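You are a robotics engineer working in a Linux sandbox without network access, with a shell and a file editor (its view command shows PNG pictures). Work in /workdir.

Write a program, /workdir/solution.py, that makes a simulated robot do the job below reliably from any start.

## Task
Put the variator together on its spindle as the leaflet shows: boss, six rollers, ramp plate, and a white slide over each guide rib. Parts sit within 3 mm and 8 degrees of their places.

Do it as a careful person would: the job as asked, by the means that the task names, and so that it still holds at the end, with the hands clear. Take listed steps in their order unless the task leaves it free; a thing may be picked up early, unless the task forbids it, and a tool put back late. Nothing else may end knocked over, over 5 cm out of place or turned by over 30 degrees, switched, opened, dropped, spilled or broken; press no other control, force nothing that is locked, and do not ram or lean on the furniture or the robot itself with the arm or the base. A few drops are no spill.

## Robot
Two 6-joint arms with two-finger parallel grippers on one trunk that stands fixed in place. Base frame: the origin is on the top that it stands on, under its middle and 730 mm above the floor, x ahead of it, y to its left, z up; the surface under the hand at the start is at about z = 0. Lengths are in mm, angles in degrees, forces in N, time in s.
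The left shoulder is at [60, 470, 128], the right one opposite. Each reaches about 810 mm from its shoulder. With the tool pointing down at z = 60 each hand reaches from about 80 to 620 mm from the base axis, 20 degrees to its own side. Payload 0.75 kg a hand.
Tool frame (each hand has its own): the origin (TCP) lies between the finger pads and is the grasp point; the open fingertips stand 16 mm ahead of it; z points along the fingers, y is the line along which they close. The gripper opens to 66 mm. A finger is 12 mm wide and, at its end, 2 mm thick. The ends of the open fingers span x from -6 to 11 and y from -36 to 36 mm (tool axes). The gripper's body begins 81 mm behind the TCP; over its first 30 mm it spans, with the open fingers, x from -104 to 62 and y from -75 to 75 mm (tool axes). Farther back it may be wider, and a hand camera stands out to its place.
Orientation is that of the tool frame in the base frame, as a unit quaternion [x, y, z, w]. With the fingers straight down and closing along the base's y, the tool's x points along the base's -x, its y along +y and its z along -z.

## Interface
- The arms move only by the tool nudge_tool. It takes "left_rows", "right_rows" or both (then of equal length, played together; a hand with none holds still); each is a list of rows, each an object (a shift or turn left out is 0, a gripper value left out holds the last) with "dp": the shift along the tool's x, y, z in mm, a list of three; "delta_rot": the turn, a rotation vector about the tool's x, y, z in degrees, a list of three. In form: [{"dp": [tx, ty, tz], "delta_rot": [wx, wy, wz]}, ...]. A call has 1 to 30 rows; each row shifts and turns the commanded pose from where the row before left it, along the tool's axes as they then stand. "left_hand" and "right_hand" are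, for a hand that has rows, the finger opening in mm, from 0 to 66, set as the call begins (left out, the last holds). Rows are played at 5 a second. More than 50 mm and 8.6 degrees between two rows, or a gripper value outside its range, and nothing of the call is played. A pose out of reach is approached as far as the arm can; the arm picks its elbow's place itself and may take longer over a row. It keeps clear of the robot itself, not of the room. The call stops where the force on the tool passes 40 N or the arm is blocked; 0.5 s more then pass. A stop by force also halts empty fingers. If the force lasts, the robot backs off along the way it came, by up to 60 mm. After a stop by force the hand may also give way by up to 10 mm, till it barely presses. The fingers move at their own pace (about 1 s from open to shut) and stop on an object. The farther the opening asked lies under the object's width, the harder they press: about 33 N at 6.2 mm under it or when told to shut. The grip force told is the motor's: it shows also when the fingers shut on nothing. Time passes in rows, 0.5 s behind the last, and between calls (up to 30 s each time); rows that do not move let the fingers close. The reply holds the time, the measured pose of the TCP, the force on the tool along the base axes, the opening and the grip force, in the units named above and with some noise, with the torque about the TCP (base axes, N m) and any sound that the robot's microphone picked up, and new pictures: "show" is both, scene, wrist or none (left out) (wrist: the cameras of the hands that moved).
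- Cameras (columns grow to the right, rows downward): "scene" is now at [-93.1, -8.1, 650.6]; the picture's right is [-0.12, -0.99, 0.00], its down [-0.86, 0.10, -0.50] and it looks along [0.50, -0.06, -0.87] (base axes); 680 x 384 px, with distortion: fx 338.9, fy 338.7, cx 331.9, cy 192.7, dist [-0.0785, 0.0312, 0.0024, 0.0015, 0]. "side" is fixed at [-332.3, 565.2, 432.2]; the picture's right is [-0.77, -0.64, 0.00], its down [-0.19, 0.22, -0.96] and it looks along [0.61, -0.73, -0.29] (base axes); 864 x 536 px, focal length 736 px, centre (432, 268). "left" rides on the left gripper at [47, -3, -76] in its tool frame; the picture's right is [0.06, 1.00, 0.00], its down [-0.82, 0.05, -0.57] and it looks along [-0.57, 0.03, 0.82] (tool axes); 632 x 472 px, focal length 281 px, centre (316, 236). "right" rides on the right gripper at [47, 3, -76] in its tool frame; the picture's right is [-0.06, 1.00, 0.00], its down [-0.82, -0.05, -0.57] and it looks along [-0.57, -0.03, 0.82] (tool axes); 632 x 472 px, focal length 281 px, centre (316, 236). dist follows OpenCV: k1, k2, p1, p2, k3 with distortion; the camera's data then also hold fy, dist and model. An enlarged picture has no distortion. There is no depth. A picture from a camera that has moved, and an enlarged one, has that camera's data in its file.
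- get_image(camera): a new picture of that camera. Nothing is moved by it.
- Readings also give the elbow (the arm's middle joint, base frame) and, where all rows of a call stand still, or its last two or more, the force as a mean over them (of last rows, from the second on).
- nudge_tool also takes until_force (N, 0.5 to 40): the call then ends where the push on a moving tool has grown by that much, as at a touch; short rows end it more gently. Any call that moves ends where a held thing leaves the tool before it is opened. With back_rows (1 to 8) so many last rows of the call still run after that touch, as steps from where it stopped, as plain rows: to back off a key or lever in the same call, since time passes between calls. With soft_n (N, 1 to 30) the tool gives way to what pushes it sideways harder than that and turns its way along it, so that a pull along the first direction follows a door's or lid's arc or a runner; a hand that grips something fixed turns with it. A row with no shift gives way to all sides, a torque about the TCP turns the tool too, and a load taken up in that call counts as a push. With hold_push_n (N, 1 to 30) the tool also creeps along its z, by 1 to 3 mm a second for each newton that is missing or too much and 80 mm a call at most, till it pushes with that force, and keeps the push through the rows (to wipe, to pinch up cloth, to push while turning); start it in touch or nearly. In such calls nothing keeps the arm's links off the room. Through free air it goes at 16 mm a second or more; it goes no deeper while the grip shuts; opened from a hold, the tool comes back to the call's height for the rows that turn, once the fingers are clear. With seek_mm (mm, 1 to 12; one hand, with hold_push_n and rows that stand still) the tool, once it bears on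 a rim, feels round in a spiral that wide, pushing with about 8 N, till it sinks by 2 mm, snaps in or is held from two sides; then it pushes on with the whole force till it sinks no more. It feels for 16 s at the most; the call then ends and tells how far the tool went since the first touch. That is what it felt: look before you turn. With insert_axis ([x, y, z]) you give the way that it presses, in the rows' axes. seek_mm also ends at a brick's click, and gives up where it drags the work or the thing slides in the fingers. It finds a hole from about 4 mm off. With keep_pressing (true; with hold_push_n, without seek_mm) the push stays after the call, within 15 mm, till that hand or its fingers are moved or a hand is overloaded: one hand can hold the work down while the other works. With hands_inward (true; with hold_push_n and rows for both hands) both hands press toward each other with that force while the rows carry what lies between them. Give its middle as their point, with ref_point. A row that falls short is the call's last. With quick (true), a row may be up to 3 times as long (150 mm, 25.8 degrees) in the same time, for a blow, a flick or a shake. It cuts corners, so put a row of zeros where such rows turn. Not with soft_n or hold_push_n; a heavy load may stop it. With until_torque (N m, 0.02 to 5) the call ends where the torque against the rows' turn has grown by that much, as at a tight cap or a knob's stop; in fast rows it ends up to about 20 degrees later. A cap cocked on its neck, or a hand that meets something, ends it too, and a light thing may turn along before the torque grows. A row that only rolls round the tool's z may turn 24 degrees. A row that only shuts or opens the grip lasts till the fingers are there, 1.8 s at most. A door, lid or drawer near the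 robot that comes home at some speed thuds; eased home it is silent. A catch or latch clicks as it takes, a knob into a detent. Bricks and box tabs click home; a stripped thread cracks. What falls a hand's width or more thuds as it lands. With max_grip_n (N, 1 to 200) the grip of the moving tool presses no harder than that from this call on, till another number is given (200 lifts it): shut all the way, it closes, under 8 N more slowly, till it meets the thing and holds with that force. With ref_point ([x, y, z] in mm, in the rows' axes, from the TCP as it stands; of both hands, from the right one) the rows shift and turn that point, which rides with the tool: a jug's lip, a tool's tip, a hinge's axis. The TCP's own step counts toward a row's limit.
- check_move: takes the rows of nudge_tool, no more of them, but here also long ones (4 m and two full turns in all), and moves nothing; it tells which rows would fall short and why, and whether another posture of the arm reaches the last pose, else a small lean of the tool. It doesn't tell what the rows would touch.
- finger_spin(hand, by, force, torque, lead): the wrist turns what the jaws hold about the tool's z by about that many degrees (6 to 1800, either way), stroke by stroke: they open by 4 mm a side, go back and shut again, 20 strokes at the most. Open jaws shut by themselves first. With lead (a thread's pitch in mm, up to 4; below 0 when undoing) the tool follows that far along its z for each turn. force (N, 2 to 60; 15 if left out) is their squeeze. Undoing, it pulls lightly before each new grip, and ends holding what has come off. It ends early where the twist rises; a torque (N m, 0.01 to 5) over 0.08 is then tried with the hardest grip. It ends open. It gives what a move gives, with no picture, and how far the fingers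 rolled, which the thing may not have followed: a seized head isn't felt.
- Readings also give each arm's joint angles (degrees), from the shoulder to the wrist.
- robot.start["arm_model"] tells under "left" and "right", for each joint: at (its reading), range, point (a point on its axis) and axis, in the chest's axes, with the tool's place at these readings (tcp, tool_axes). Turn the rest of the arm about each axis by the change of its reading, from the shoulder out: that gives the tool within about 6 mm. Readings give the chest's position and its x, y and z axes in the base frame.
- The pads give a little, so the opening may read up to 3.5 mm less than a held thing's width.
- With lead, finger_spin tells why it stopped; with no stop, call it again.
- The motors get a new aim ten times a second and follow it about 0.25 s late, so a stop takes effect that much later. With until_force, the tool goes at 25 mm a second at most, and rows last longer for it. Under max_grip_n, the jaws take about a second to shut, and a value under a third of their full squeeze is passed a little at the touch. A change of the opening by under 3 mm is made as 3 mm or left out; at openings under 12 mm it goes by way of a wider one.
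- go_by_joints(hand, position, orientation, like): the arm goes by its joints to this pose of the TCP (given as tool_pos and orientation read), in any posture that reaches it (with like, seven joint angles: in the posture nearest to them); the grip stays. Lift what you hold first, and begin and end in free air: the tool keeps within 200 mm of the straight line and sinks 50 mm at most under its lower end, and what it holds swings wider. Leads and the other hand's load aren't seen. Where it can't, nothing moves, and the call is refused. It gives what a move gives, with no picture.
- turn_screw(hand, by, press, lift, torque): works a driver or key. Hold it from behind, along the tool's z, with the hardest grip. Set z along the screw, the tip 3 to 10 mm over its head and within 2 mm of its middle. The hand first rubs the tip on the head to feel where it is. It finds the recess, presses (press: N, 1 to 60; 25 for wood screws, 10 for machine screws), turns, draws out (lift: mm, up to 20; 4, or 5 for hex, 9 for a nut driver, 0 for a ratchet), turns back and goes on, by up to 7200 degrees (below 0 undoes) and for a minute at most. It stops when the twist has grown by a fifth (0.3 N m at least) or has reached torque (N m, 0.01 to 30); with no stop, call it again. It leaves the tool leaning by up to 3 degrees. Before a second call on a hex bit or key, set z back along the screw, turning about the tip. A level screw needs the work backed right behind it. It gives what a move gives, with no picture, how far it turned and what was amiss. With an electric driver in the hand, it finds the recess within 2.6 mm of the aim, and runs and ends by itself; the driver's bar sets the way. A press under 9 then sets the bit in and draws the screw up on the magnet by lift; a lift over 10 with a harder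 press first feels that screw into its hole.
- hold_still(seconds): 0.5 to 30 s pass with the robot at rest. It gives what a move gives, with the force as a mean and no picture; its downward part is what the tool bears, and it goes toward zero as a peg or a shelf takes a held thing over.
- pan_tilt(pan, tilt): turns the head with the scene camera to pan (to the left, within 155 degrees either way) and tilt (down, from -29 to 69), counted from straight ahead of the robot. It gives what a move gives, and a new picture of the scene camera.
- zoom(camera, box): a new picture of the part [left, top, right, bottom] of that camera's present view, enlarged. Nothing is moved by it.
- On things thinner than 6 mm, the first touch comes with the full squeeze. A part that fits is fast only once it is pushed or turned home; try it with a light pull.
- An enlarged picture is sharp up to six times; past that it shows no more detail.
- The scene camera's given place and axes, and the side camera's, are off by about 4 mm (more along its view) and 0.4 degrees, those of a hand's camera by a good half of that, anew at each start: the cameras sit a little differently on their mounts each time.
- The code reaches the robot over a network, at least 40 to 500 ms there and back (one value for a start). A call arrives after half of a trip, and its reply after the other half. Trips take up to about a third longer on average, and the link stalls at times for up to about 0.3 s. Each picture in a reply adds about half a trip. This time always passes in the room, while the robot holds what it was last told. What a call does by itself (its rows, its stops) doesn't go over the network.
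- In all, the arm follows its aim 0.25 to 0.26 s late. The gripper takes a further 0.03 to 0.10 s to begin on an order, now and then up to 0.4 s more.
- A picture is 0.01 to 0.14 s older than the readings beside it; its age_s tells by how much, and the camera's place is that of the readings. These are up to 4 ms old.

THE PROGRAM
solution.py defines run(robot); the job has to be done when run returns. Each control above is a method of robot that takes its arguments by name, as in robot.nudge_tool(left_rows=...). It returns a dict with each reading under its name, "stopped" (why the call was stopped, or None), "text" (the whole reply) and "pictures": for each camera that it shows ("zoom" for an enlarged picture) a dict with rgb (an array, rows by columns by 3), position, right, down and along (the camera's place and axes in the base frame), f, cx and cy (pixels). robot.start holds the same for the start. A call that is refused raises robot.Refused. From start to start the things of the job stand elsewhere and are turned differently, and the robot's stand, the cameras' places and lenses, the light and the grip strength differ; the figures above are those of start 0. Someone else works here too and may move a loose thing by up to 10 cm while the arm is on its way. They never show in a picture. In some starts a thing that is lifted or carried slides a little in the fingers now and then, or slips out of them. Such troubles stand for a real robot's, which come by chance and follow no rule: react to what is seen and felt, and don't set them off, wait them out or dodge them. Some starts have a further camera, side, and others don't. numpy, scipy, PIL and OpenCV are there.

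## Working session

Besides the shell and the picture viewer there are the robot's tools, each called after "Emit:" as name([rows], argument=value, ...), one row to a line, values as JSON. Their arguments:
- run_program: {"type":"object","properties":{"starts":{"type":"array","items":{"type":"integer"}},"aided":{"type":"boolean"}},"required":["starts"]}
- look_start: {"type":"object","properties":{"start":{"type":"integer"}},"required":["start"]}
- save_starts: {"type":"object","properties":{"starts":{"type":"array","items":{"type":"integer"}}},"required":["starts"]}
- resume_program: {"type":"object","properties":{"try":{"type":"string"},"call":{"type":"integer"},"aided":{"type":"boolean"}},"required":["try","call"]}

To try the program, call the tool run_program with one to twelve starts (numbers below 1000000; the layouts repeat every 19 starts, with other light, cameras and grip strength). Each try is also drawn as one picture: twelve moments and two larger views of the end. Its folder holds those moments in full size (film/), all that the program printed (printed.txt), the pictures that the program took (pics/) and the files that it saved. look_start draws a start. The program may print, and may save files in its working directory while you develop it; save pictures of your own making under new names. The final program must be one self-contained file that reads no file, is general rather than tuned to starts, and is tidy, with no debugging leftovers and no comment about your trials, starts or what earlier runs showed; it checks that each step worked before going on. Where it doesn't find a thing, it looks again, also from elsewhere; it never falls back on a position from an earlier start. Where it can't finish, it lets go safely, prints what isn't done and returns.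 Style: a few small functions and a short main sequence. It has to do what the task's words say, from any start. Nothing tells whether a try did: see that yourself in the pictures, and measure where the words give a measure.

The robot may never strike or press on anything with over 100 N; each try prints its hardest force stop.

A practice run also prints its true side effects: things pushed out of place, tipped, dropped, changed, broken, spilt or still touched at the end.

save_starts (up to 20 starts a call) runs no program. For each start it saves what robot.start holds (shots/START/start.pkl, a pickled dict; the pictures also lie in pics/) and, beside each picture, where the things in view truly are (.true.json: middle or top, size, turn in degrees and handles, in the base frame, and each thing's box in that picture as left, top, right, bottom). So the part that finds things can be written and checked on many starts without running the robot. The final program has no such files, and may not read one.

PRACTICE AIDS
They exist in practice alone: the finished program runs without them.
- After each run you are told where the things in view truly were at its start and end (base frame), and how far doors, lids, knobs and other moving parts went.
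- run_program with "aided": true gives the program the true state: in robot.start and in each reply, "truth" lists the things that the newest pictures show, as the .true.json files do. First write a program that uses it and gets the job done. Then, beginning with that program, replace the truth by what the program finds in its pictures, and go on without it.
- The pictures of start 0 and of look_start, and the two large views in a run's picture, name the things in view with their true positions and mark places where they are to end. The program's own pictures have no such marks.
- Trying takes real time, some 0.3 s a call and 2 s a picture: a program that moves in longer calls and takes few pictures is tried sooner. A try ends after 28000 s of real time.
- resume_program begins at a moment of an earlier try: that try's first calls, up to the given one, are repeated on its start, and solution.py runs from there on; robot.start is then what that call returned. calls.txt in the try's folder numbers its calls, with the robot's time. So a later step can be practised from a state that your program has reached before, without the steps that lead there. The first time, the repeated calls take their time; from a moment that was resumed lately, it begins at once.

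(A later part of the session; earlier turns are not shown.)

Emit:
run_program(starts=[0,1,5,7,10,11,12], aided=true)

```text
start 0: the program ran to its end; ended at 5 s after 4 calls; force stops 0; side effects: none; picture: runs/009_start0/film.png
truly, at the start (base frame, mm): variator boss middle [425.0, 161.0, 19.0], turned 76.0 degrees; ramp plate middle [179.0, -15.0, 7.0], turned 63.0 degrees; roller weight middle [157.0, -126.0, 9.0], turned 132.0 degrees; roller weight middle [374.0, -191.0, 9.0], turned -39.0 degrees; roller weight middle [371.0, -275.0, 9.0], turned -8.0 degrees; roller weight middle [248.0, -138.0, 9.0], turned -14.0 degrees; roller weight middle [416.0, -149.0, 9.0], turned -101.0 degrees; roller weight middle [193.0, -132.0, 9.0], turned -103.0 degrees; plate slide middle [436.0, -223.0, 8.0], turned 89.0 degrees; plate slide middle [399.0, 76.0, 8.0], turned -41.0 degrees; plate slide middle [319.0, -2.0, 8.0], turned 101.0 degrees; new float middle [272.0, 135.0, 11.0], turned -90.0 degrees; roller holder middle [292.0, -245.0, 5.0], turned -90.0 degrees; cracked float middle [427.0, 230.0, 11.0], turned -90.0 degrees; leaflet middle [601.0, -186.0, 133.0], turned -88.0 degrees; jet baffle middle [267.0, 360.0, 5.0], turned -90.0 degrees
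truly, at the end (base frame, mm): variator boss middle [425.0, 161.0, 19.0], turned 76.0 degrees; ramp plate middle [179.0, -15.0, 7.0], turned 63.0 degrees; roller weight middle [157.0, -126.0, 9.0], turned 132.0 degrees; roller weight middle [374.0, -191.0, 9.0], turned -39.0 degrees; roller weight middle [371.0, -275.0, 9.0], turned -8.0 degrees; roller weight middle [248.0, -138.0, 9.0], turned -14.0 degrees; roller weight middle [416.0, -149.0, 9.0], turned -101.0 degrees; roller weight middle [193.0, -132.0, 9.0], turned -103.0 degrees; plate slide middle [436.0, -223.0, 8.0], turned 89.0 degrees; plate slide middle [399.0, 76.0, 8.0], turned -41.0 degrees; plate slide middle [319.0, -2.0, 8.0], turned 101.0 degrees; float bowl middle [282.0, 430.0, 22.0], turned -90.0 degrees; jet baffle middle [267.0, 360.0, 5.0], turned -90.0 degrees; bowl nut middle [327.0, 365.0, 7.0], turned -90.0 degrees; scrap tray middle [412.0, 370.0, 12.0], turned -90.0 degrees; roller holder middle [292.0, -245.0, 5.0], turned -90.0 degrees

start 1: the program ran to its end; ended at 4 s after 4 calls; force stops 0; side effects: none; picture: runs/009_start1/film.png
truly, at the start (base frame, mm): variator boss middle [444.0, 33.0, 19.0], turned 123.0 degrees; ramp plate middle [429.0, -413.0, 7.0], turned -131.0 degrees; roller weight middle [321.0, -430.0, 9.0], turned 3.0 degrees; roller weight middle [205.0, -337.0, 17.0], turned 92.0 degrees; roller weight middle [259.0, -221.0, 17.0], turned 106.0 degrees; roller weight middle [398.0, -297.0, 7.0], turned -143.0 degrees; roller weight middle [437.0, -181.0, 9.0], turned -141.0 degrees; roller weight middle [272.0, -59.0, 9.0], turned -64.0 degrees; plate slide middle [181.0, -70.0, 8.0], turned -23.0 degrees; plate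 slide middle [231.0, -150.0, 8.0], turned 34.0 degrees; plate slide middle [438.0, -59.0, 8.0], turned -151.0 degrees; rocker carrier middle [395.0, 482.0, 21.0], turned -90.0 degrees; float bowl middle [282.0, 380.0, 22.0], turned -90.0 degrees; scrap tray middle [412.0, 320.0, 12.0], turned -90.0 degrees; lapped cylinder head middle [340.0, 666.0, 76.0], turned -90.0 degrees; roller holder middle [245.0, -285.0, 5.0], turned -91.0 degrees
truly, at the end (base frame, mm): variator boss middle [444.0, 33.0, 19.0], turned 123.0 degrees; ramp plate middle [429.0, -413.0, 7.0], turned -131.0 degrees; roller weight middle [321.0, -430.0, 9.0], turned 3.0 degrees; roller weight middle [205.0, -337.0, 17.0], turned 92.0 degrees; roller weight middle [259.0, -221.0, 17.0], turned 106.0 degrees; roller weight middle [398.0, -297.0, 7.0], turned -143.0 degrees; roller weight middle [437.0, -181.0, 9.0], turned -141.0 degrees; roller weight middle [272.0, -59.0, 9.0], turned -64.0 degrees; plate slide middle [181.0, -70.0, 8.0], turned -23.0 degrees; plate slide middle [231.0, -150.0, 8.0], turned 34.0 degrees; plate slide middle [438.0, -59.0, 8.0], turned -151.0 degrees; float bowl middle [282.0, 380.0, 22.0], turned -90.0 degrees; bowl nut middle [327.0, 315.0, 7.0], turned -90.0 degrees; jet baffle middle [267.0, 310.0, 5.0], turned -90.0 degrees; rocker carrier middle [395.0, 482.0, 21.0], turned -90.0 degrees; roller holder middle [245.0, -285.0, 5.0], turned -91.0 degrees

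start 5: the program ran to its end; ended at 6 s after 4 calls; force stops 0; side effects: none; picture: runs/009_start5/film.png
truly, at the start (base frame, mm): variator boss middle [243.0, 24.0, 19.0], turned 25.0 degrees; ramp plate middle [373.0, -273.0, 7.0], turned -10.0 degrees; roller weight middle [170.0, -125.0, 9.0], turned 168.0 degrees; roller weight middle [175.0, -338.0, 9.0], turned -138.0 degrees; roller weight middle [259.0, -290.0, 17.0], turned 96.0 degrees; roller weight middle [320.0, -337.0, 9.0], turned 150.0 degrees; roller weight middle [200.0, -81.0, 9.0], turned 41.0 degrees; roller weight middle [376.0, -90.0, 9.0], turned -37.0 degrees; plate slide middle [165.0, -186.0, 8.0], turned -137.0 degrees; plate slide middle [293.0, 89.0, 8.0], turned 99.0 degrees; plate slide middle [359.0, -155.0, 8.0], turned 18.0 degrees; float bowl middle [232.0, 430.0, 22.0], turned -90.0 degrees; rocker carrier middle [345.0, 532.0, 21.0], turned -90.0 degrees; roller holder middle [242.0, -245.0, 5.0], turned -90.0 degrees; bowl nut middle [277.0, 365.0, 7.0], turned -90.0 degrees; scrap tray middle [362.0, 370.0, 12.0], turned -90.0 degrees
truly, at the end (base frame, mm): variator boss middle [243.0, 24.0, 19.0], turned 25.0 degrees; ramp plate middle [373.0, -273.0, 7.0], turned -10.0 degrees; roller weight middle [170.0, -125.0, 9.0], turned 168.0 degrees; roller weight middle [175.0, -338.0, 9.0], turned -138.0 degrees; roller weight middle [259.0, -290.0, 17.0], turned 96.0 degrees; roller weight middle [320.0, -337.0, 9.0], turned 150.0 degrees; roller weight middle [200.0, -81.0, 9.0], turned 41.0 degrees; roller weight middle [376.0, -90.0, 9.0], turned -37.0 degrees; plate slide middle [165.0, -186.0, 8.0], turned -137.0 degrees; plate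 slide middle [293.0, 89.0, 8.0], turned 99.0 degrees; plate slide middle [359.0, -155.0, 8.0], turned 18.0 degrees; float bowl middle [232.0, 430.0, 22.0], turned -90.0 degrees; bowl nut middle [277.0, 365.0, 7.0], turned -90.0 degrees; jet baffle middle [217.0, 360.0, 5.0], turned -90.0 degrees; scrap tray middle [362.0, 370.0, 12.0], turned -90.0 degrees; rocker carrier middle [345.0, 532.0, 21.0], turned -90.0 degrees

start 7: the program ran to its end; ended at 5 s after 4 calls; force stops 0; side effects: none; picture: runs/009_start7/film.png
truly, at the start (base frame, mm): variator boss middle [236.0, 80.0, 19.0], turned -171.0 degrees; ramp plate middle [381.0, -54.0, 7.0], turned 92.0 degrees; roller weight middle [340.0, -378.0, 9.0], turned -13.0 degrees; roller weight middle [380.0, -173.0, 7.0], turned 144.0 degrees; roller weight middle [131.0, -79.0, 9.0], turned 131.0 degrees; roller weight middle [428.0, -184.0, 9.0], turned 23.0 degrees; roller weight middle [363.0, -191.0, 7.0], turned -94.0 degrees; roller weight middle [29.0, -230.0, 9.0], turned 166.0 degrees; plate slide middle [83.0, -174.0, 8.0], turned 131.0 degrees; plate slide middle [165.0, -214.0, 8.0], turned 47.0 degrees; plate slide middle [170.0, -79.0, 8.0], turned -22.0 degrees; float bowl middle [232.0, 430.0, 22.0], turned -90.0 degrees; rocker carrier middle [345.0, 532.0, 21.0], turned -90.0 degrees; bowl nut middle [277.0, 365.0, 7.0], turned -90.0 degrees; scrap tray middle [362.0, 370.0, 12.0], turned -90.0 degrees; jet baffle middle [217.0, 360.0, 5.0], turned -90.0 degrees
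truly, at the end (base frame, mm): variator boss middle [236.0, 80.0, 19.0], turned -171.0 degrees; ramp plate middle [381.0, -54.0, 7.0], turned 92.0 degrees; roller weight middle [340.0, -378.0, 9.0], turned -13.0 degrees; roller weight middle [380.0, -173.0, 7.0], turned 144.0 degrees; roller weight middle [131.0, -79.0, 9.0], turned 131.0 degrees; roller weight middle [428.0, -184.0, 9.0], turned 23.0 degrees; roller weight middle [363.0, -191.0, 7.0], turned -94.0 degrees; roller weight middle [29.0, -230.0, 9.0], turned 166.0 degrees; plate slide middle [83.0, -174.0, 8.0], turned 131.0 degrees; plate slide middle [165.0, -214.0, 8.0], turned 47.0 degrees; plate slide middle [170.0, -79.0, 8.0], turned -22.0 degrees; float bowl middle [232.0, 430.0, 22.0], turned -90.0 degrees; bowl nut middle [277.0, 365.0, 7.0], turned -90.0 degrees; jet baffle middle [217.0, 360.0, 5.0], turned -90.0 degrees; scrap tray middle [362.0, 370.0, 12.0], turned -90.0 degrees; rocker carrier middle [345.0, 532.0, 21.0], turned -90.0 degrees

start 10: the program ran to its end; ended at 6 s after 4 calls; force stops 0; side effects: none; picture: runs/009_start10/film.png
truly, at the start (base frame, mm): variator boss middle [180.0, -128.0, 19.0], turned -97.0 degrees; ramp plate middle [441.0, -357.0, 7.0], turned 107.0 degrees; roller weight middle [322.0, 31.0, 9.0], turned -162.0 degrees; roller weight middle [482.0, -162.0, 9.0], turned -14.0 degrees; roller weight middle [480.0, 15.0, 9.0], turned 100.0 degrees; roller weight middle [240.0, 8.0, 9.0], turned -124.0 degrees; roller weight middle [181.0, 51.0, 9.0], turned 45.0 degrees; roller weight middle [487.0, -71.0, 9.0], turned -17.0 degrees; plate slide middle [205.0, -89.0, 8.0], turned -119.0 degrees; plate slide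 middle [439.0, -37.0, 8.0], turned -3.0 degrees; plate slide middle [407.0, -26.0, 8.0], turned 90.0 degrees; new float middle [272.0, 135.0, 11.0], turned -90.0 degrees; roller holder middle [292.0, -245.0, 5.0], turned -90.0 degrees; cracked float middle [427.0, 230.0, 11.0], turned -90.0 degrees; leaflet middle [621.0, -190.0, 133.0], turned -90.0 degrees; jet baffle middle [267.0, 360.0, 5.0], turned -90.0 degrees
truly, at the end (base frame, mm): variator boss middle [180.0, -128.0, 19.0], turned -97.0 degrees; ramp plate middle [441.0, -357.0, 7.0], turned 107.0 degrees; roller weight middle [322.0, 31.0, 9.0], turned -162.0 degrees; roller weight middle [482.0, -162.0, 9.0], turned -14.0 degrees; roller weight middle [480.0, 15.0, 9.0], turned 100.0 degrees; roller weight middle [240.0, 8.0, 9.0], turned -124.0 degrees; roller weight middle [181.0, 51.0, 9.0], turned 45.0 degrees; roller weight middle [487.0, -71.0, 9.0], turned -17.0 degrees; plate slide middle [205.0, -89.0, 8.0], turned -119.0 degrees; plate slide middle [439.0, -37.0, 8.0], turned -3.0 degrees; plate slide middle [407.0, -26.0, 8.0], turned 90.0 degrees; float bowl middle [282.0, 430.0, 22.0], turned -90.0 degrees; jet baffle middle [267.0, 360.0, 5.0], turned -90.0 degrees; bowl nut middle [327.0, 365.0, 7.0], turned -90.0 degrees; scrap tray middle [412.0, 370.0, 12.0], turned -90.0 degrees; roller holder middle [292.0, -245.0, 5.0], turned -90.0 degrees

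start 11: the program ran to its end; ended at 5 s after 4 calls; force stops 0; side effects: none; picture: runs/009_start11/film.png
truly, at the start (base frame, mm): variator boss middle [396.0, 4.0, 19.0], turned 52.0 degrees; ramp plate middle [438.0, -277.0, 7.0], turned 103.0 degrees; roller weight middle [196.0, 102.0, 9.0], turned -82.0 degrees; roller weight middle [413.0, -137.0, 9.0], turned -129.0 degrees; roller weight middle [482.0, -57.0, 9.0], turned 138.0 degrees; roller weight middle [148.0, -104.0, 9.0], turned 112.0 degrees; roller weight middle [213.0, 41.0, 9.0], turned -108.0 degrees; roller weight middle [455.0, -146.0, 9.0], turned -100.0 degrees; plate slide middle [455.0, 101.0, 8.0], turned 175.0 degrees; plate slide middle [406.0, 116.0, 8.0], turned -2.0 degrees; plate slide middle [268.0, 7.0, 8.0], turned 170.0 degrees; new float middle [272.0, 135.0, 11.0], turned -90.0 degrees; roller holder middle [292.0, -245.0, 5.0], turned -90.0 degrees; cracked float middle [427.0, 230.0, 11.0], turned -90.0 degrees; bowl nut middle [327.0, 365.0, 7.0], turned -90.0 degrees; jet baffle middle [267.0, 360.0, 5.0], turned -90.0 degrees
truly, at the end (base frame, mm): variator boss middle [396.0, 4.0, 19.0], turned 52.0 degrees; ramp plate middle [438.0, -277.0, 7.0], turned 103.0 degrees; roller weight middle [196.0, 102.0, 9.0], turned -82.0 degrees; roller weight middle [413.0, -137.0, 9.0], turned -129.0 degrees; roller weight middle [482.0, -57.0, 9.0], turned 138.0 degrees; roller weight middle [148.0, -104.0, 9.0], turned 112.0 degrees; roller weight middle [213.0, 41.0, 9.0], turned -108.0 degrees; roller weight middle [455.0, -146.0, 9.0], turned -100.0 degrees; plate slide middle [455.0, 101.0, 8.0], turned 175.0 degrees; plate slide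 middle [406.0, 116.0, 8.0], turned -2.0 degrees; plate slide middle [268.0, 7.0, 8.0], turned 170.0 degrees; float bowl middle [282.0, 430.0, 22.0], turned -90.0 degrees; jet baffle middle [267.0, 360.0, 5.0], turned -90.0 degrees; bowl nut middle [327.0, 365.0, 7.0], turned -90.0 degrees; scrap tray middle [412.0, 370.0, 12.0], turned -90.0 degrees; roller holder middle [292.0, -245.0, 5.0], turned -90.0 degrees

start 12: the program ran to its end; ended at 6 s after 4 calls; force stops 0; side effects: none; picture: runs/009_start12/film.png
truly, at the start (base frame, mm): variator boss middle [407.0, -94.0, 19.0], turned -109.0 degrees; ramp plate middle [386.0, -246.0, 7.0], turned 103.0 degrees; roller weight middle [336.0, 28.0, 9.0], turned 78.0 degrees; roller weight middle [358.0, -401.0, 7.0], turned -167.0 degrees; roller weight middle [213.0, -82.0, 9.0], turned -73.0 degrees; roller weight middle [366.0, -150.0, 9.0], turned 139.0 degrees; roller weight middle [113.0, 25.0, 9.0], turned -162.0 degrees; roller weight middle [117.0, -327.0, 9.0], turned -67.0 degrees; plate slide middle [327.0, 123.0, 8.0], turned -161.0 degrees; plate slide middle [136.0, -242.0, 8.0], turned 136.0 degrees; plate slide middle [172.0, -52.0, 8.0], turned 171.0 degrees; new float middle [222.0, 135.0, 11.0], turned -90.0 degrees; cracked float middle [377.0, 230.0, 11.0], turned -90.0 degrees; roller holder middle [242.0, -245.0, 5.0], turned -90.0 degrees; leaflet middle [567.0, -237.0, 133.0], turned -91.0 degrees; leaflet middle [571.0, 260.0, 133.0], turned -90.0 degrees
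truly, at the end (base frame, mm): variator boss middle [407.0, -94.0, 19.0], turned -109.0 degrees; ramp plate middle [386.0, -246.0, 7.0], turned 103.0 degrees; roller weight middle [336.0, 28.0, 9.0], turned 78.0 degrees; roller weight middle [358.0, -401.0, 7.0], turned -167.0 degrees; roller weight middle [213.0, -82.0, 9.0], turned -73.0 degrees; roller weight middle [366.0, -150.0, 9.0], turned 139.0 degrees; roller weight middle [113.0, 25.0, 9.0], turned -162.0 degrees; roller weight middle [117.0, -327.0, 9.0], turned -67.0 degrees; plate slide middle [327.0, 123.0, 8.0], turned -161.0 degrees; plate slide middle [136.0, -242.0, 8.0], turned 136.0 degrees; plate slide middle [172.0, -52.0, 8.0], turned 171.0 degrees; float bowl middle [232.0, 430.0, 22.0], turned -90.0 degrees; bowl nut middle [277.0, 365.0, 7.0], turned -90.0 degrees; jet baffle middle [217.0, 360.0, 5.0], turned -90.0 degrees; scrap tray middle [362.0, 370.0, 12.0], turned -90.0 degrees; rocker carrier middle [345.0, 532.0, 21.0], turned -90.0 degrees
```

```bash
cd /workdir && ls -la && cat src/a_geometry.py
```

```text
total 99992
drwxr-xr-x  8 agent agent     4096 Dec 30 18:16 .
drwxr-xr-x 22 root  root      4096 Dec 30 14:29 ..
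-rw-r--r--  1 agent agent     2724 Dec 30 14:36 base.py
-rw-r--r--  1 agent agent      733 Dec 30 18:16 exp.py
-rw-r--r--  1 agent agent     6943 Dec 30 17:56 fitlib.py
-rw-r--r--  1 agent agent      591 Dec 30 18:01 kin.py
-rw-r--r--  1 agent agent      753 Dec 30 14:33 mont.py
drwxr-xr-x  2 agent agent     4096 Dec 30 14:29 pics
-rw-r--r--  1 agent agent     2972 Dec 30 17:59 prt.py
-rw-r--r--  1 agent agent 51150229 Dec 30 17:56 pul.pkl
-rw-r--r--  1 agent agent     2068 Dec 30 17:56 pul.py
-rw-r--r--  1 agent agent 51150986 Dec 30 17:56 pul2.pkl
drwxr-xr-x 16 agent agent     4096 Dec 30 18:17 runs
drwxr-xr-x 21 agent agent     4096 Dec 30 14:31 shots
-rw-r--r--  1 agent agent     4306 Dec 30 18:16 solution.py
drwxr-xr-x  2 agent agent     4096 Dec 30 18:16 src
drwxr-xr-x  3 agent agent     4096 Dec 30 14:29 start0
-rw-r--r--  1 agent agent      488 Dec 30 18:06 t1.py
drwxr-xr-x  2 agent agent     4096 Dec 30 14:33 v
"""Assemble the variator: boss, six rollers, ramp plate, three slides.

Every pose is a 4 x 4 matrix in mm.  Parts are measured by fitting edge models to
enlarged pictures, and the hand is steered by what its own camera sees.
"""
import itertools
from collections import namedtuple

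import cv2
import numpy as np
from numpy.linalg import inv, norm
from scipy.optimize import least_squares
from scipy.spatial import ConvexHull
from scipy.spatial.transform import Rotation


class Trouble(Exception):
    """A step did not work; the scene has to be looked at afresh."""


# ---------------------------------------------------------------- geometry

def pose(position=(0, 0, 0), axes=np.eye(3)):
    T = np.eye(4)
    T[:3, :3], T[:3, 3] = axes, position
    return T


def shift(x=0.0, y=0.0, z=0.0):
    return pose((x, y, z))


def turn(axis, degrees):
    i, j = {'x': (1, 2), 'y': (2, 0), 'z': (0, 1)}[axis]
    T = np.eye(4)
    T[i, i] = T[j, j] = np.cos(np.radians(degrees))
    T[j, i] = np.sin(np.radians(degrees))
    T[i, j] = -T[j, i]
    return T


def twist(v):
    """The pose made of a shift v[:3] and a rotation vector v[3:] in degrees."""
    return pose(v[:3], cv2.Rodrigues(np.radians(np.asarray(v[3:], float)))[0])


def untwist(T):
    return np.r_[T[:3, 3], Rotation.from_matrix(T[:3, :3]).as_rotvec(degrees=True)]


def apply(T, points):
    return np.asarray(points) @ T[:3, :3].T + T[:3, 3]


def gap(T, goal):
    """Shift and rotation vector, along the base axes, that lead from T to goal."""
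    return np.r_[goal[:3, 3] - T[:3, 3], untwist(goal @ inv(T))[3:]]


def moved(T, v):
    """T shifted, and turned about its own origin, along the base axes."""
    return pose(T[:3, 3] + v[:3], twist(v)[:3, :3] @ T[:3, :3])


def heading(v):
    return np.degrees(np.arctan2(v[1], v[0]))


def wrap(angle, period=360):
    return (angle + period / 2) % period - period / 2


def tool_pose(position, yaw, lean=0):
    """Fingers down, closing level, their tips leaning by `lean` toward `yaw`."""
    return pose(position) @ turn('z', yaw) @ turn('y', 180 - lean)


# -------------------------------------------------------------- kinematics

SIGN = {'right': 1, 'left': -1}
UPPER_ARM, FOREARM, WRIST_TO_TCP = (60, 0, 300), 300.0, 199.7
JOINT_LOW = np.array([-120, -60, 26, -100, 12, -168])
JOINT_HIGH = np.array([120, 66, 165, 100, 120, 168])


def shoulder(side):
    return np.array([60, -470 * SIGN[side], 128.0])


def forward(side, q):
    s = SIGN[side]
    return (pose(shoulder(side)) @ turn('z', s * q[0]) @ turn('y', q[1]) @ pose(UPPER_ARM)
            @ turn('y', q[2] - 90) @ shift(FOREARM) @ turn('x', s * q[3]) @ turn('y', q[4])
            @ turn('x', s * q[5]) @ shift(WRIST_TO_TCP) @ turn('y', 90))


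def inverse(side, T):
    """Joint angles for a tool pose, elbow up; beyond reach the arm comes out stretched."""
    s, upper = SIGN[side], norm(UPPER_ARM)
    wrist = T[:3, 3] - WRIST_TO_TCP * T[:3, 2] - shoulder(side)
    reach, rise = norm(wrist), heading([norm(wrist[:2]), wrist[2]])
    cosines = [(a * a + reach ** 2 - b * b) / (2 * a * reach)
               for a, b in ((upper, FOREARM), (FOREARM, upper))]
    above, below = np.degrees(np.arccos(np.clip(cosines, -1, 1)))
    lift = heading(UPPER_ARM[::2]) - rise - above
    R = turn('y', rise - below) @ turn('z', -heading(wrist)) @ T @ turn('y', -90)
    return np.array([s * heading(wrist), lift, 90 - lift - rise + below,
                     s * heading([-R[2, 0], R[1, 0]]), heading([R[0, 0], norm(R[1:3, 0])]),
                     s * heading([R[0, 2], R[0, 1]])])
```

```bash
cd /workdir && cat fitlib.py && cat pul.py && cat prt.py
```

```text
import numpy as np, cv2, json
from scipy.spatial.transform import Rotation as Rot
from scipy.spatial import ConvexHull
np.set_printoptions(precision=2,suppress=True,linewidth=170)
def pose(p=(0,0,0),R=None):
    T=np.eye(4); T[:3,3]=p
    if R is not None: T[:3,:3]=R
    return T
def rot(ax,a): return pose(R=Rot.from_euler(ax,a,degrees=True).as_matrix())
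def twist(v): return pose(v[:3],Rot.from_rotvec(v[3:],degrees=True).as_matrix())
def untwist(T): return np.r_[T[:3,3],Rot.from_matrix(T[:3,:3]).as_rotvec(degrees=True)]
inv=np.linalg.inv
def app(T,P): return np.asarray(P)@T[:3,:3].T+T[:3,3]
def loadpic(path):
    j=json.load(open(path[:-4]+'.json')); j={k:(np.array(v) if isinstance(v,list) else v) for k,v in j.items()}
    j['rgb']=cv2.imread(path)[:,:,::-1].copy(); return j
class View:
    def __init__(s,pic):
        s.rgb=pic['rgb']; s.f=pic['f']; s.c=np.array([pic['cx'],pic['cy']])-0.5
        s.T=pose(pic['position'],Rot.from_matrix(np.array([pic['right'],pic['down'],pic['along']]).T).as_matrix())
        s.img=cv2.GaussianBlur(np.log(s.rgb.astype(np.float32)+25),(0,0),0.7)
    def px(s,P): return s.c+s.f*P[...,:2]/P[...,2:]
class Shape:
    def __init__(s): s.P=[]; s.D=[]; s.sides=[]; s.hulls=[]; s.tubes=[]; s.G=[]; s.g=0
    def line(s,a,b,n=None,gap=1.5):
        a=np.array(a,float); b=np.array(b,float); L=np.linalg.norm(b-a); n=n or max(1,int(round(L/gap)))
        for t in (np.arange(n)+.5)/n: s.P.append(a+t*(b-a)); s.D.append((b-a)/L)
    def ring(s,r,z,n):
        for a in np.arange(n)*2*np.pi/n: s.P.append([r*np.cos(a),r*np.sin(a),z]); s.D.append([-np.sin(a),np.cos(a),0])
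    def hull(s,pts):
        s.hulls.append(np.unique(ConvexHull(pts).equations.round(6),axis=0))
    def pts(s,eye):
        P=[np.array(s.P)]; D=[np.array(s.D)]
        d=np.hypot(*eye[:2]); a0=np.arctan2(eye[1],eye[0])
        for r,z0,z1,n in s.sides:
            for sg in (-1,1):
                a=a0+sg*np.arccos(min(1,r/d)); z=z0+(z1-z0)*(np.arange(n)+.5)/n
                P.append(np.c_[np.full(n,r*np.cos(a)),np.full(n,r*np.sin(a)),z]); D.append(np.tile([0,0,1.],(n,1)))
        return np.vstack(P),np.vstack(D)
    def hidden(s,P,eye,m=0.25):
        V=eye-P; hid=np.zeros(len(P),bool)
        with np.errstate(all='ignore'):
            for H in s.hulls:
                a=P@H[:,:3].T+H[:,3]+m; b=V@H[:,:3].T+1e-12; t=-a/b
                hid|=np.where(b<0,t,0).max(1).clip(0)<np.where(b>0,t,1).min(1).clip(None,1)
            A=(V[:,:2]**2).sum(1)+1e-9; B=(V[:,:2]*P[:,:2]).sum(1); C=(P[:,:2]**2).sum(1)
            for ri,ro,z0,z1 in s.tubes:
                ta,tb=(z0+m-P[:,2])/V[:,2],(z1-m-P[:,2])/V[:,2]
                t0,t1=np.minimum(ta,tb).clip(0),np.maximum(ta,tb).clip(None,1)
                r2=lambda t:A*t*t+2*B*t+C
                hid|=(t0<t1)&(r2(np.clip(-B/A,t0,t1))<(ro-m)**2)&(np.maximum(r2(t0),r2(t1))>((ri+m)**2 if ri else -1))
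        return hid
def profiles(view,uv,nrm,reach,along=2):
    s=np.arange(-reach-1,reach+1.01,0.5); tan=nrm[:,::-1]*[-1,1]; acc=0
    for k in (-along,0,along):
        xy=(uv[:,None]+k*tan[:,None]+s[None,:,None]*nrm[:,None]).astype(np.float32)
        acc=acc+cv2.remap(view.img,xy[...,0],xy[...,1],cv2.INTER_LINEAR,borderMode=cv2.BORDER_REPLICATE)
    return s[2:-2],np.linalg.norm(acc[:,4:]-acc[:,:-4],axis=2)/3
def match(view,shape,T,sig,mask=None):
    eye=inv(T)[:3,3]; P,D=shape.pts(eye); Q=app(T,P); uv=view.px(Q); tan=view.px(app(T,P+.1*D))-uv
    L=np.linalg.norm(tan,axis=1); nrm=tan[:,::-1]*[1,-1]/(L[:,None]+1e-9); H,W=view.rgb.shape[:2]
    ok=~shape.hidden(P,eye)&(uv>3).all(1)&(uv<[W-4,H-4]).all(1)&(L>0.3*.1*view.f/Q[:,2])
    if mask is not None: ok[ok]&=~mask[uv[ok,1].round().astype(int),uv[ok,0].round().astype(int)]
    idx=np.flatnonzero(ok); uv=uv[ok]; nrm=nrm[ok]
    s,g=profiles(view,uv,nrm,int(3*sig+2))
    pk=np.zeros_like(g); pk[:,1:-1]=np.where((g[:,1:-1]>=g[:,:-2])&(g[:,1:-1]>g[:,2:]),g[:,1:-1],0)
    st=pk**2/(pk**2+0.15**2); w=st*np.exp(-.5*(s/sig)**2); k=w.argmax(1).clip(1,len(s)-2); i=np.arange(len(k))
    a,b,c=g[i,k-1],g[i,k],g[i,k+1]; off=s[k]+0.5*np.clip(.5*(a-c)/(a-2*b+c-1e-9),-.5,.5)
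    return idx,uv,nrm,off,w[i,k]
def fit(view,shape,T,sigs=(6,4,3,2,1.5,1,1),mask=None,prior=(20,20,20,10,10,10)):
    T0=T.copy()
    for sig in sigs:
      for it in range(2):
        idx,uv,nrm,off,w=match(view,shape,T,sig,mask); P=shape.pts(inv(T)[:3,3])[0][idx]
        J=np.stack([((view.px(app(T@twist(e*.01),P))-uv)*nrm).sum(1)/.01 for e in np.eye(6)],1)
        W=np.diag(1/np.array(prior,float)**2)*sig**2
        T=T@twist(np.linalg.solve(J.T@(J*w[:,None])+W,J.T@(w*off)-W@untwist(inv(T0)@T)))
    return T,w.mean()
def shift_search(view,shape,T,reach,mask=None,blur=1.5):
    idx,uv,nrm,_,_=match(view,shape,T,1,mask)
    im=cv2.GaussianBlur(view.img,(0,0),blur*.5); gx=cv2.Sobel(im,cv2.CV_32F,1,0)/4; gy=cv2.Sobel(im,cv2.CV_32F,0,1)/4
    E=[]
    for a in np.arange(8)*np.pi/8:
        g=((gx*np.cos(a)+gy*np.sin(a))**2).sum(2); h=((gx*np.sin(a)-gy*np.cos(a))**2).sum(2)
        E.append(np.pad(cv2.GaussianBlur(g/(g+4*h+.1**2),(0,0),blur),reach))
    k=np.round(np.arctan2(nrm[:,1],nrm[:,0])/(np.pi/8)).astype(int)%8; S=0
    for (u,v),kk in zip(uv.round().astype(int),k): S=S+E[kk][v:v+2*reach+1,u:u+2*reach+1]
    dv,du=np.array(np.unravel_index(S.argmax(),S.shape))-reach
    a=T[:3,3]/np.linalg.norm(T[:3,3]); b=np.r_[(view.px(T[:3,3])+[du,dv]-view.c)/view.f,1]; b/=np.linalg.norm(b)
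    return pose(R=Rot.from_rotvec(np.cross(a,b)).as_matrix())@T,S.max()/len(k)
def draw(view,shape,T,sc=2,im=None,col=(0,255,255),crop=False):
    if im is None: im=cv2.resize(view.rgb[:,:,::-1],None,fx=sc,fy=sc,interpolation=cv2.INTER_CUBIC)
    idx,uv,nrm,off,w=match(view,shape,T,1)
    for p,ww in zip(uv,w): cv2.circle(im,tuple((((p+.5)*sc-.5)*16).round().astype(int)),16,col if ww>.3 else (0,0,255),-1,cv2.LINE_AA,4)
    if crop:
        a=((uv.min(0)-15)*sc).astype(int).clip(0); b=((uv.max(0)+15)*sc).astype(int); im=im[a[1]:b[1],a[0]:b[0]]
    return im
def bundle(views,Ts,make,d,free,sigs,masks=None,fixed=()):
    masks=masks or [None]*len(views)
    for sig in sigs:
        sh=make(d); shs=[make({**d,k:d[k]+.01}) for k in free]; n=len(free)+6*len(views); A=np.eye(n)*.3; b=np.zeros(n); rs=[]
        for i,(v,T) in enumerate(zip(views,Ts)):
            eye=inv(T)[:3,3]; idx,uv,nrm,off,w=match(v,sh,T,sig,masks[i]); P=sh.pts(eye)[0][idx]; J=np.zeros((len(idx),n))
            for j,s2 in enumerate(shs): J[:,j]=((v.px(app(T,s2.pts(eye)[0][idx]))-uv)*nrm).sum(1)/.01
            if i not in fixed:
                for j,e in enumerate(np.eye(6)): J[:,len(free)+6*i+j]=((v.px(app(T@twist(e*.01),P))-uv)*nrm).sum(1)/.01
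            A+=J.T@(J*w[:,None]); b+=J.T@(w*off); rs.append(w.mean())
        x=np.linalg.solve(A,b)
        for j,k in enumerate(free): d[k]+=x[j]
        for i in range(len(views)): Ts[i]=Ts[i]@twist(x[len(free)+6*i:][:6])
    print(np.array(rs)); print({k:round(float(v),2) for k,v in d.items()})
from fitlib import *
D0=dict(ro=55.5,ri=53,zr=45,rf=57.8,zf=28.5,zf0=26.5,ho=15.8,hi=12.4,zh=49,sr=7.2,st=4.7,zs=79,zc=75,r0=37.5,r1=51.5,rt=1.7,zt=73,wi=7.7,wo=9.7,w0=17,w1=51,zw0=39,zw1=45,kr=30,zk=29)
def make(d):
    g=type('o',(),d); s=Shape()
    s.ring(g.ro,g.zr,120); s.ring(g.ri,g.zr,120); s.ring(g.rf,g.zf,120); s.ring(g.rf,g.zf0,120); s.ring(g.ro,g.zf,120)
    s.ring(g.ho,g.zh,48); s.ring(g.hi,g.zh,48); s.ring(g.st,g.zs,24); s.ring(g.sr,g.zc,24)
    s.sides+=[(g.sr,g.zh,g.zc,14),(g.ro,g.zf,g.zr,8),(g.ho,g.zw0,g.zh,5)]
    s.tubes+=[(g.ri,g.ro,g.zf,g.zr),(0,g.rf,g.zf0,g.zf),(g.hi,g.ho,g.zf,g.zh),(0,g.sr,0,g.zc),(0,g.st+.8,g.zc,g.zs-1)]
    for k in range(3):
        T=rot('z',120*k); c=[(g.r0,-g.rt),(g.r1,-g.rt),(g.r1,g.rt),(g.r0,g.rt)]
        for j in range(4):
            s.line(app(T,[*c[j],g.zt]),app(T,[*c[j-1],g.zt]),n=8 if j%2 else 2); s.line(app(T,[*c[j],g.zt]),app(T,[*c[j],g.zr-5]),n=14)
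        s.hull(app(T,[[*p,z] for p in c for z in (g.zf,g.zt)]))
    for k in range(6):
        T=rot('z',60*k+30)
        for sg in (-1,1):
            for y in (g.wi,g.wo): s.line(app(T,[20,sg*y,g.zw0]),app(T,[48,sg*y,g.zw1]),n=12)
            s.hull(app(T,[[x,sg*y,z] for y in (g.wi,g.wo) for x,z in ((17,g.zf),(51,g.zf),(20,g.zw0),(48,g.zw1))]))
        s.line(app(T,[g.kr,-g.wi,g.zk]),app(T,[g.kr,g.wi,g.zk]),n=6)
    return s
if __name__=='__main__':
    from mont import mont
    import pickle
    V=[View(loadpic(f'runs/004_start1/pics/{n:03d}_zoom.png')) for n in (1,2,11,17,21,27,32,37,41,46,51)]
    d=dict(D0); sh=make(d)
    best=max((shift_search(V[0],sh,inv(V[0].T)@pose([338,-118,0])@rot('z',a),60)+(a,) for a in range(0,120,4)),key=lambda x:x[1]); print(best[1:])
    T,q=fit(V[0],sh,best[0],prior=(20,20,3,.5,.5,10)); W=V[0].T@T; print(untwist(W),q)
    Ts=[]
    for v in V:
        T,s=shift_search(v,sh,inv(v.T)@W,90,blur=2.5); T,q=fit(v,sh,T); Ts.append(T); print(round(s,2),round(q,2),untwist(v.T@T))
    mont([draw(v,sh,T,1.5,crop=True) for v,T in list(zip(V,Ts))[:4]],'v/a.png',2)
    pickle.dump((V,Ts),open('pul.pkl','wb'))
from fitlib import *
def boxpts(x0,x1,y0,y1,z0,z1): return [[x,y,z] for x in (x0,x1) for y in (y0,y1) for z in (z0,z1)]
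def prism(s,poly,z0,z1,n=5):
    for j in range(len(poly)):
        for z in (z0,z1): s.line([*poly[j],z],[*poly[j-1],z],n=n)
        s.line([*poly[j],z0],[*poly[j],z1],n=n)
def U(x0,x1,x2,s,w): return [(x0,-w),(x2,-w),(x2,-s),(x1,-s),(x1,s),(x2,s),(x2,w),(x0,w)]
S0=dict(x0=-7.5,x1=-2.4,x2=7.5,s=2.6,w=8,zh=7,zt=15,f0=-5.4,f2=7.0,fw=4.7,fs=2.6,f1=-2.4)
def slide(d):
    g=type('o',(),d); s=Shape()
    for x0,x1,x2,sl,w,z0,z1 in ((g.x0,g.x1,g.x2,g.s,g.w,g.zh,g.zt),(g.f0,g.f1,g.f2,g.fs,g.fw,0,g.zh)):
        prism(s,U(x0,x1,x2,sl,w),z0,z1)
        for b in ((x0,x1,-w,w),(x0,x2,sl,w),(x0,x2,-w,-sl)): s.hull(boxpts(*b,z0,z1))
    return s
P0=dict(R=49,z0=1,z1=3.5,nw=5.5,nr=36,ho=13,hi=7.5,zh=14.5,zb=4)
def plate(d):
    g=type('o',(),d); s=Shape()
    s.ring(g.ho,g.zh,40); s.ring(g.hi,g.zh,30); s.ring(g.ho,g.zb,40); s.sides.append((g.ho,g.zb,g.zh,5)); s.tubes.append((g.hi,g.ho,0,g.zh))
    e=np.sqrt(g.R**2-g.nw**2)
    for k in range(3):
        T=rot('z',120*k); a=np.radians(np.linspace(8,112,31)); arc=np.c_[g.R*np.cos(a),g.R*np.sin(a)]
        for z in (g.z0,g.z1):
            for j in range(30): s.line(app(T,[*arc[j],z]),app(T,[*arc[j+1],z]),n=1)
            c=[(e,-g.nw),(g.nr,-g.nw),(g.nr,g.nw),(e,g.nw)]
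            for j in range(3): s.line(app(T,[*c[j],z]),app(T,[*c[j+1],z]),n=7)
        c=[(e,g.nw),(0,g.nw),*arc,app(rot('z',120),[e,-g.nw,0])[:2],app(rot('z',120),[8,-g.nw,0])[:2]]
        s.hull(app(T,[[*p,z] for p in c for z in (g.z0,g.z1)]))
    s.tubes.append((0,g.nr,g.z0,g.z1))
    return s
if __name__=='__main__':
    from mont import mont
    L=lambda n:View(loadpic(f'runs/005_start1/pics/{n:03d}_zoom.png'))
    def init(v,sh,p,yaw,reach,sg):
        best=None
        for dz in (-6,-3,0,3,6):
          for a in (-3,3):
            T,s=shift_search(v,sh,inv(v.T)@pose([p[0],p[1],dz])@rot('z',yaw+a)@twist([0,0,0,0,0,0]),reach,blur=3)
            T,q=fit(v,sh,T,sigs=sg,prior=(5,5,5,3,3,3))
            if best is None or q>best[1]: best=T,q
        print(untwist(v.T@best[0]),best[1]); return best[0]
    V=[L(n) for n in (37,43,48,54,60,66)]; d=dict(S0); sh=slide(d)
    Ts=[init(v,sh,p,a,170,(8,6,4,3,2)) for v,(p,a) in zip(V,[((181,-70),-23)]*4+[((438,-59),-151)]*2)]
    bundle(V,Ts,slide,d,[k for k in d if k not in('w','x0')],[5,4,4,3,3,2,2,2,1.5,1.5])
    ims=[draw(v,slide(d),T,2,crop=True) for v,T in zip(V,Ts)]
    V=[L(n) for n in (71,77,83,89)]+[View(loadpic('runs/004_start1/pics/007_zoom.png')),View(loadpic('runs/002_start1/pics/007_zoom.png'))]; d=dict(P0); sh=plate(d)
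    Ts=[init(v,sh,(429,-413),-131,90,(6,4,3,2)) for v in V]
    bundle(V,Ts,plate,d,[k for k in d if k not in('R','zh')],[5,4,4,3,3,2,2,2,1.5,1.5,1,1])
    for v,T in zip(V,Ts): print(untwist(v.T@T))
    ims+=[draw(v,plate(d),T,s,crop=True) for v,T,s in list(zip(V,Ts,(1.5,1.5,1.5,1.5,1.1,1.5)))[1:6:2]]
    mont(ims,'v/a.png',3)
```

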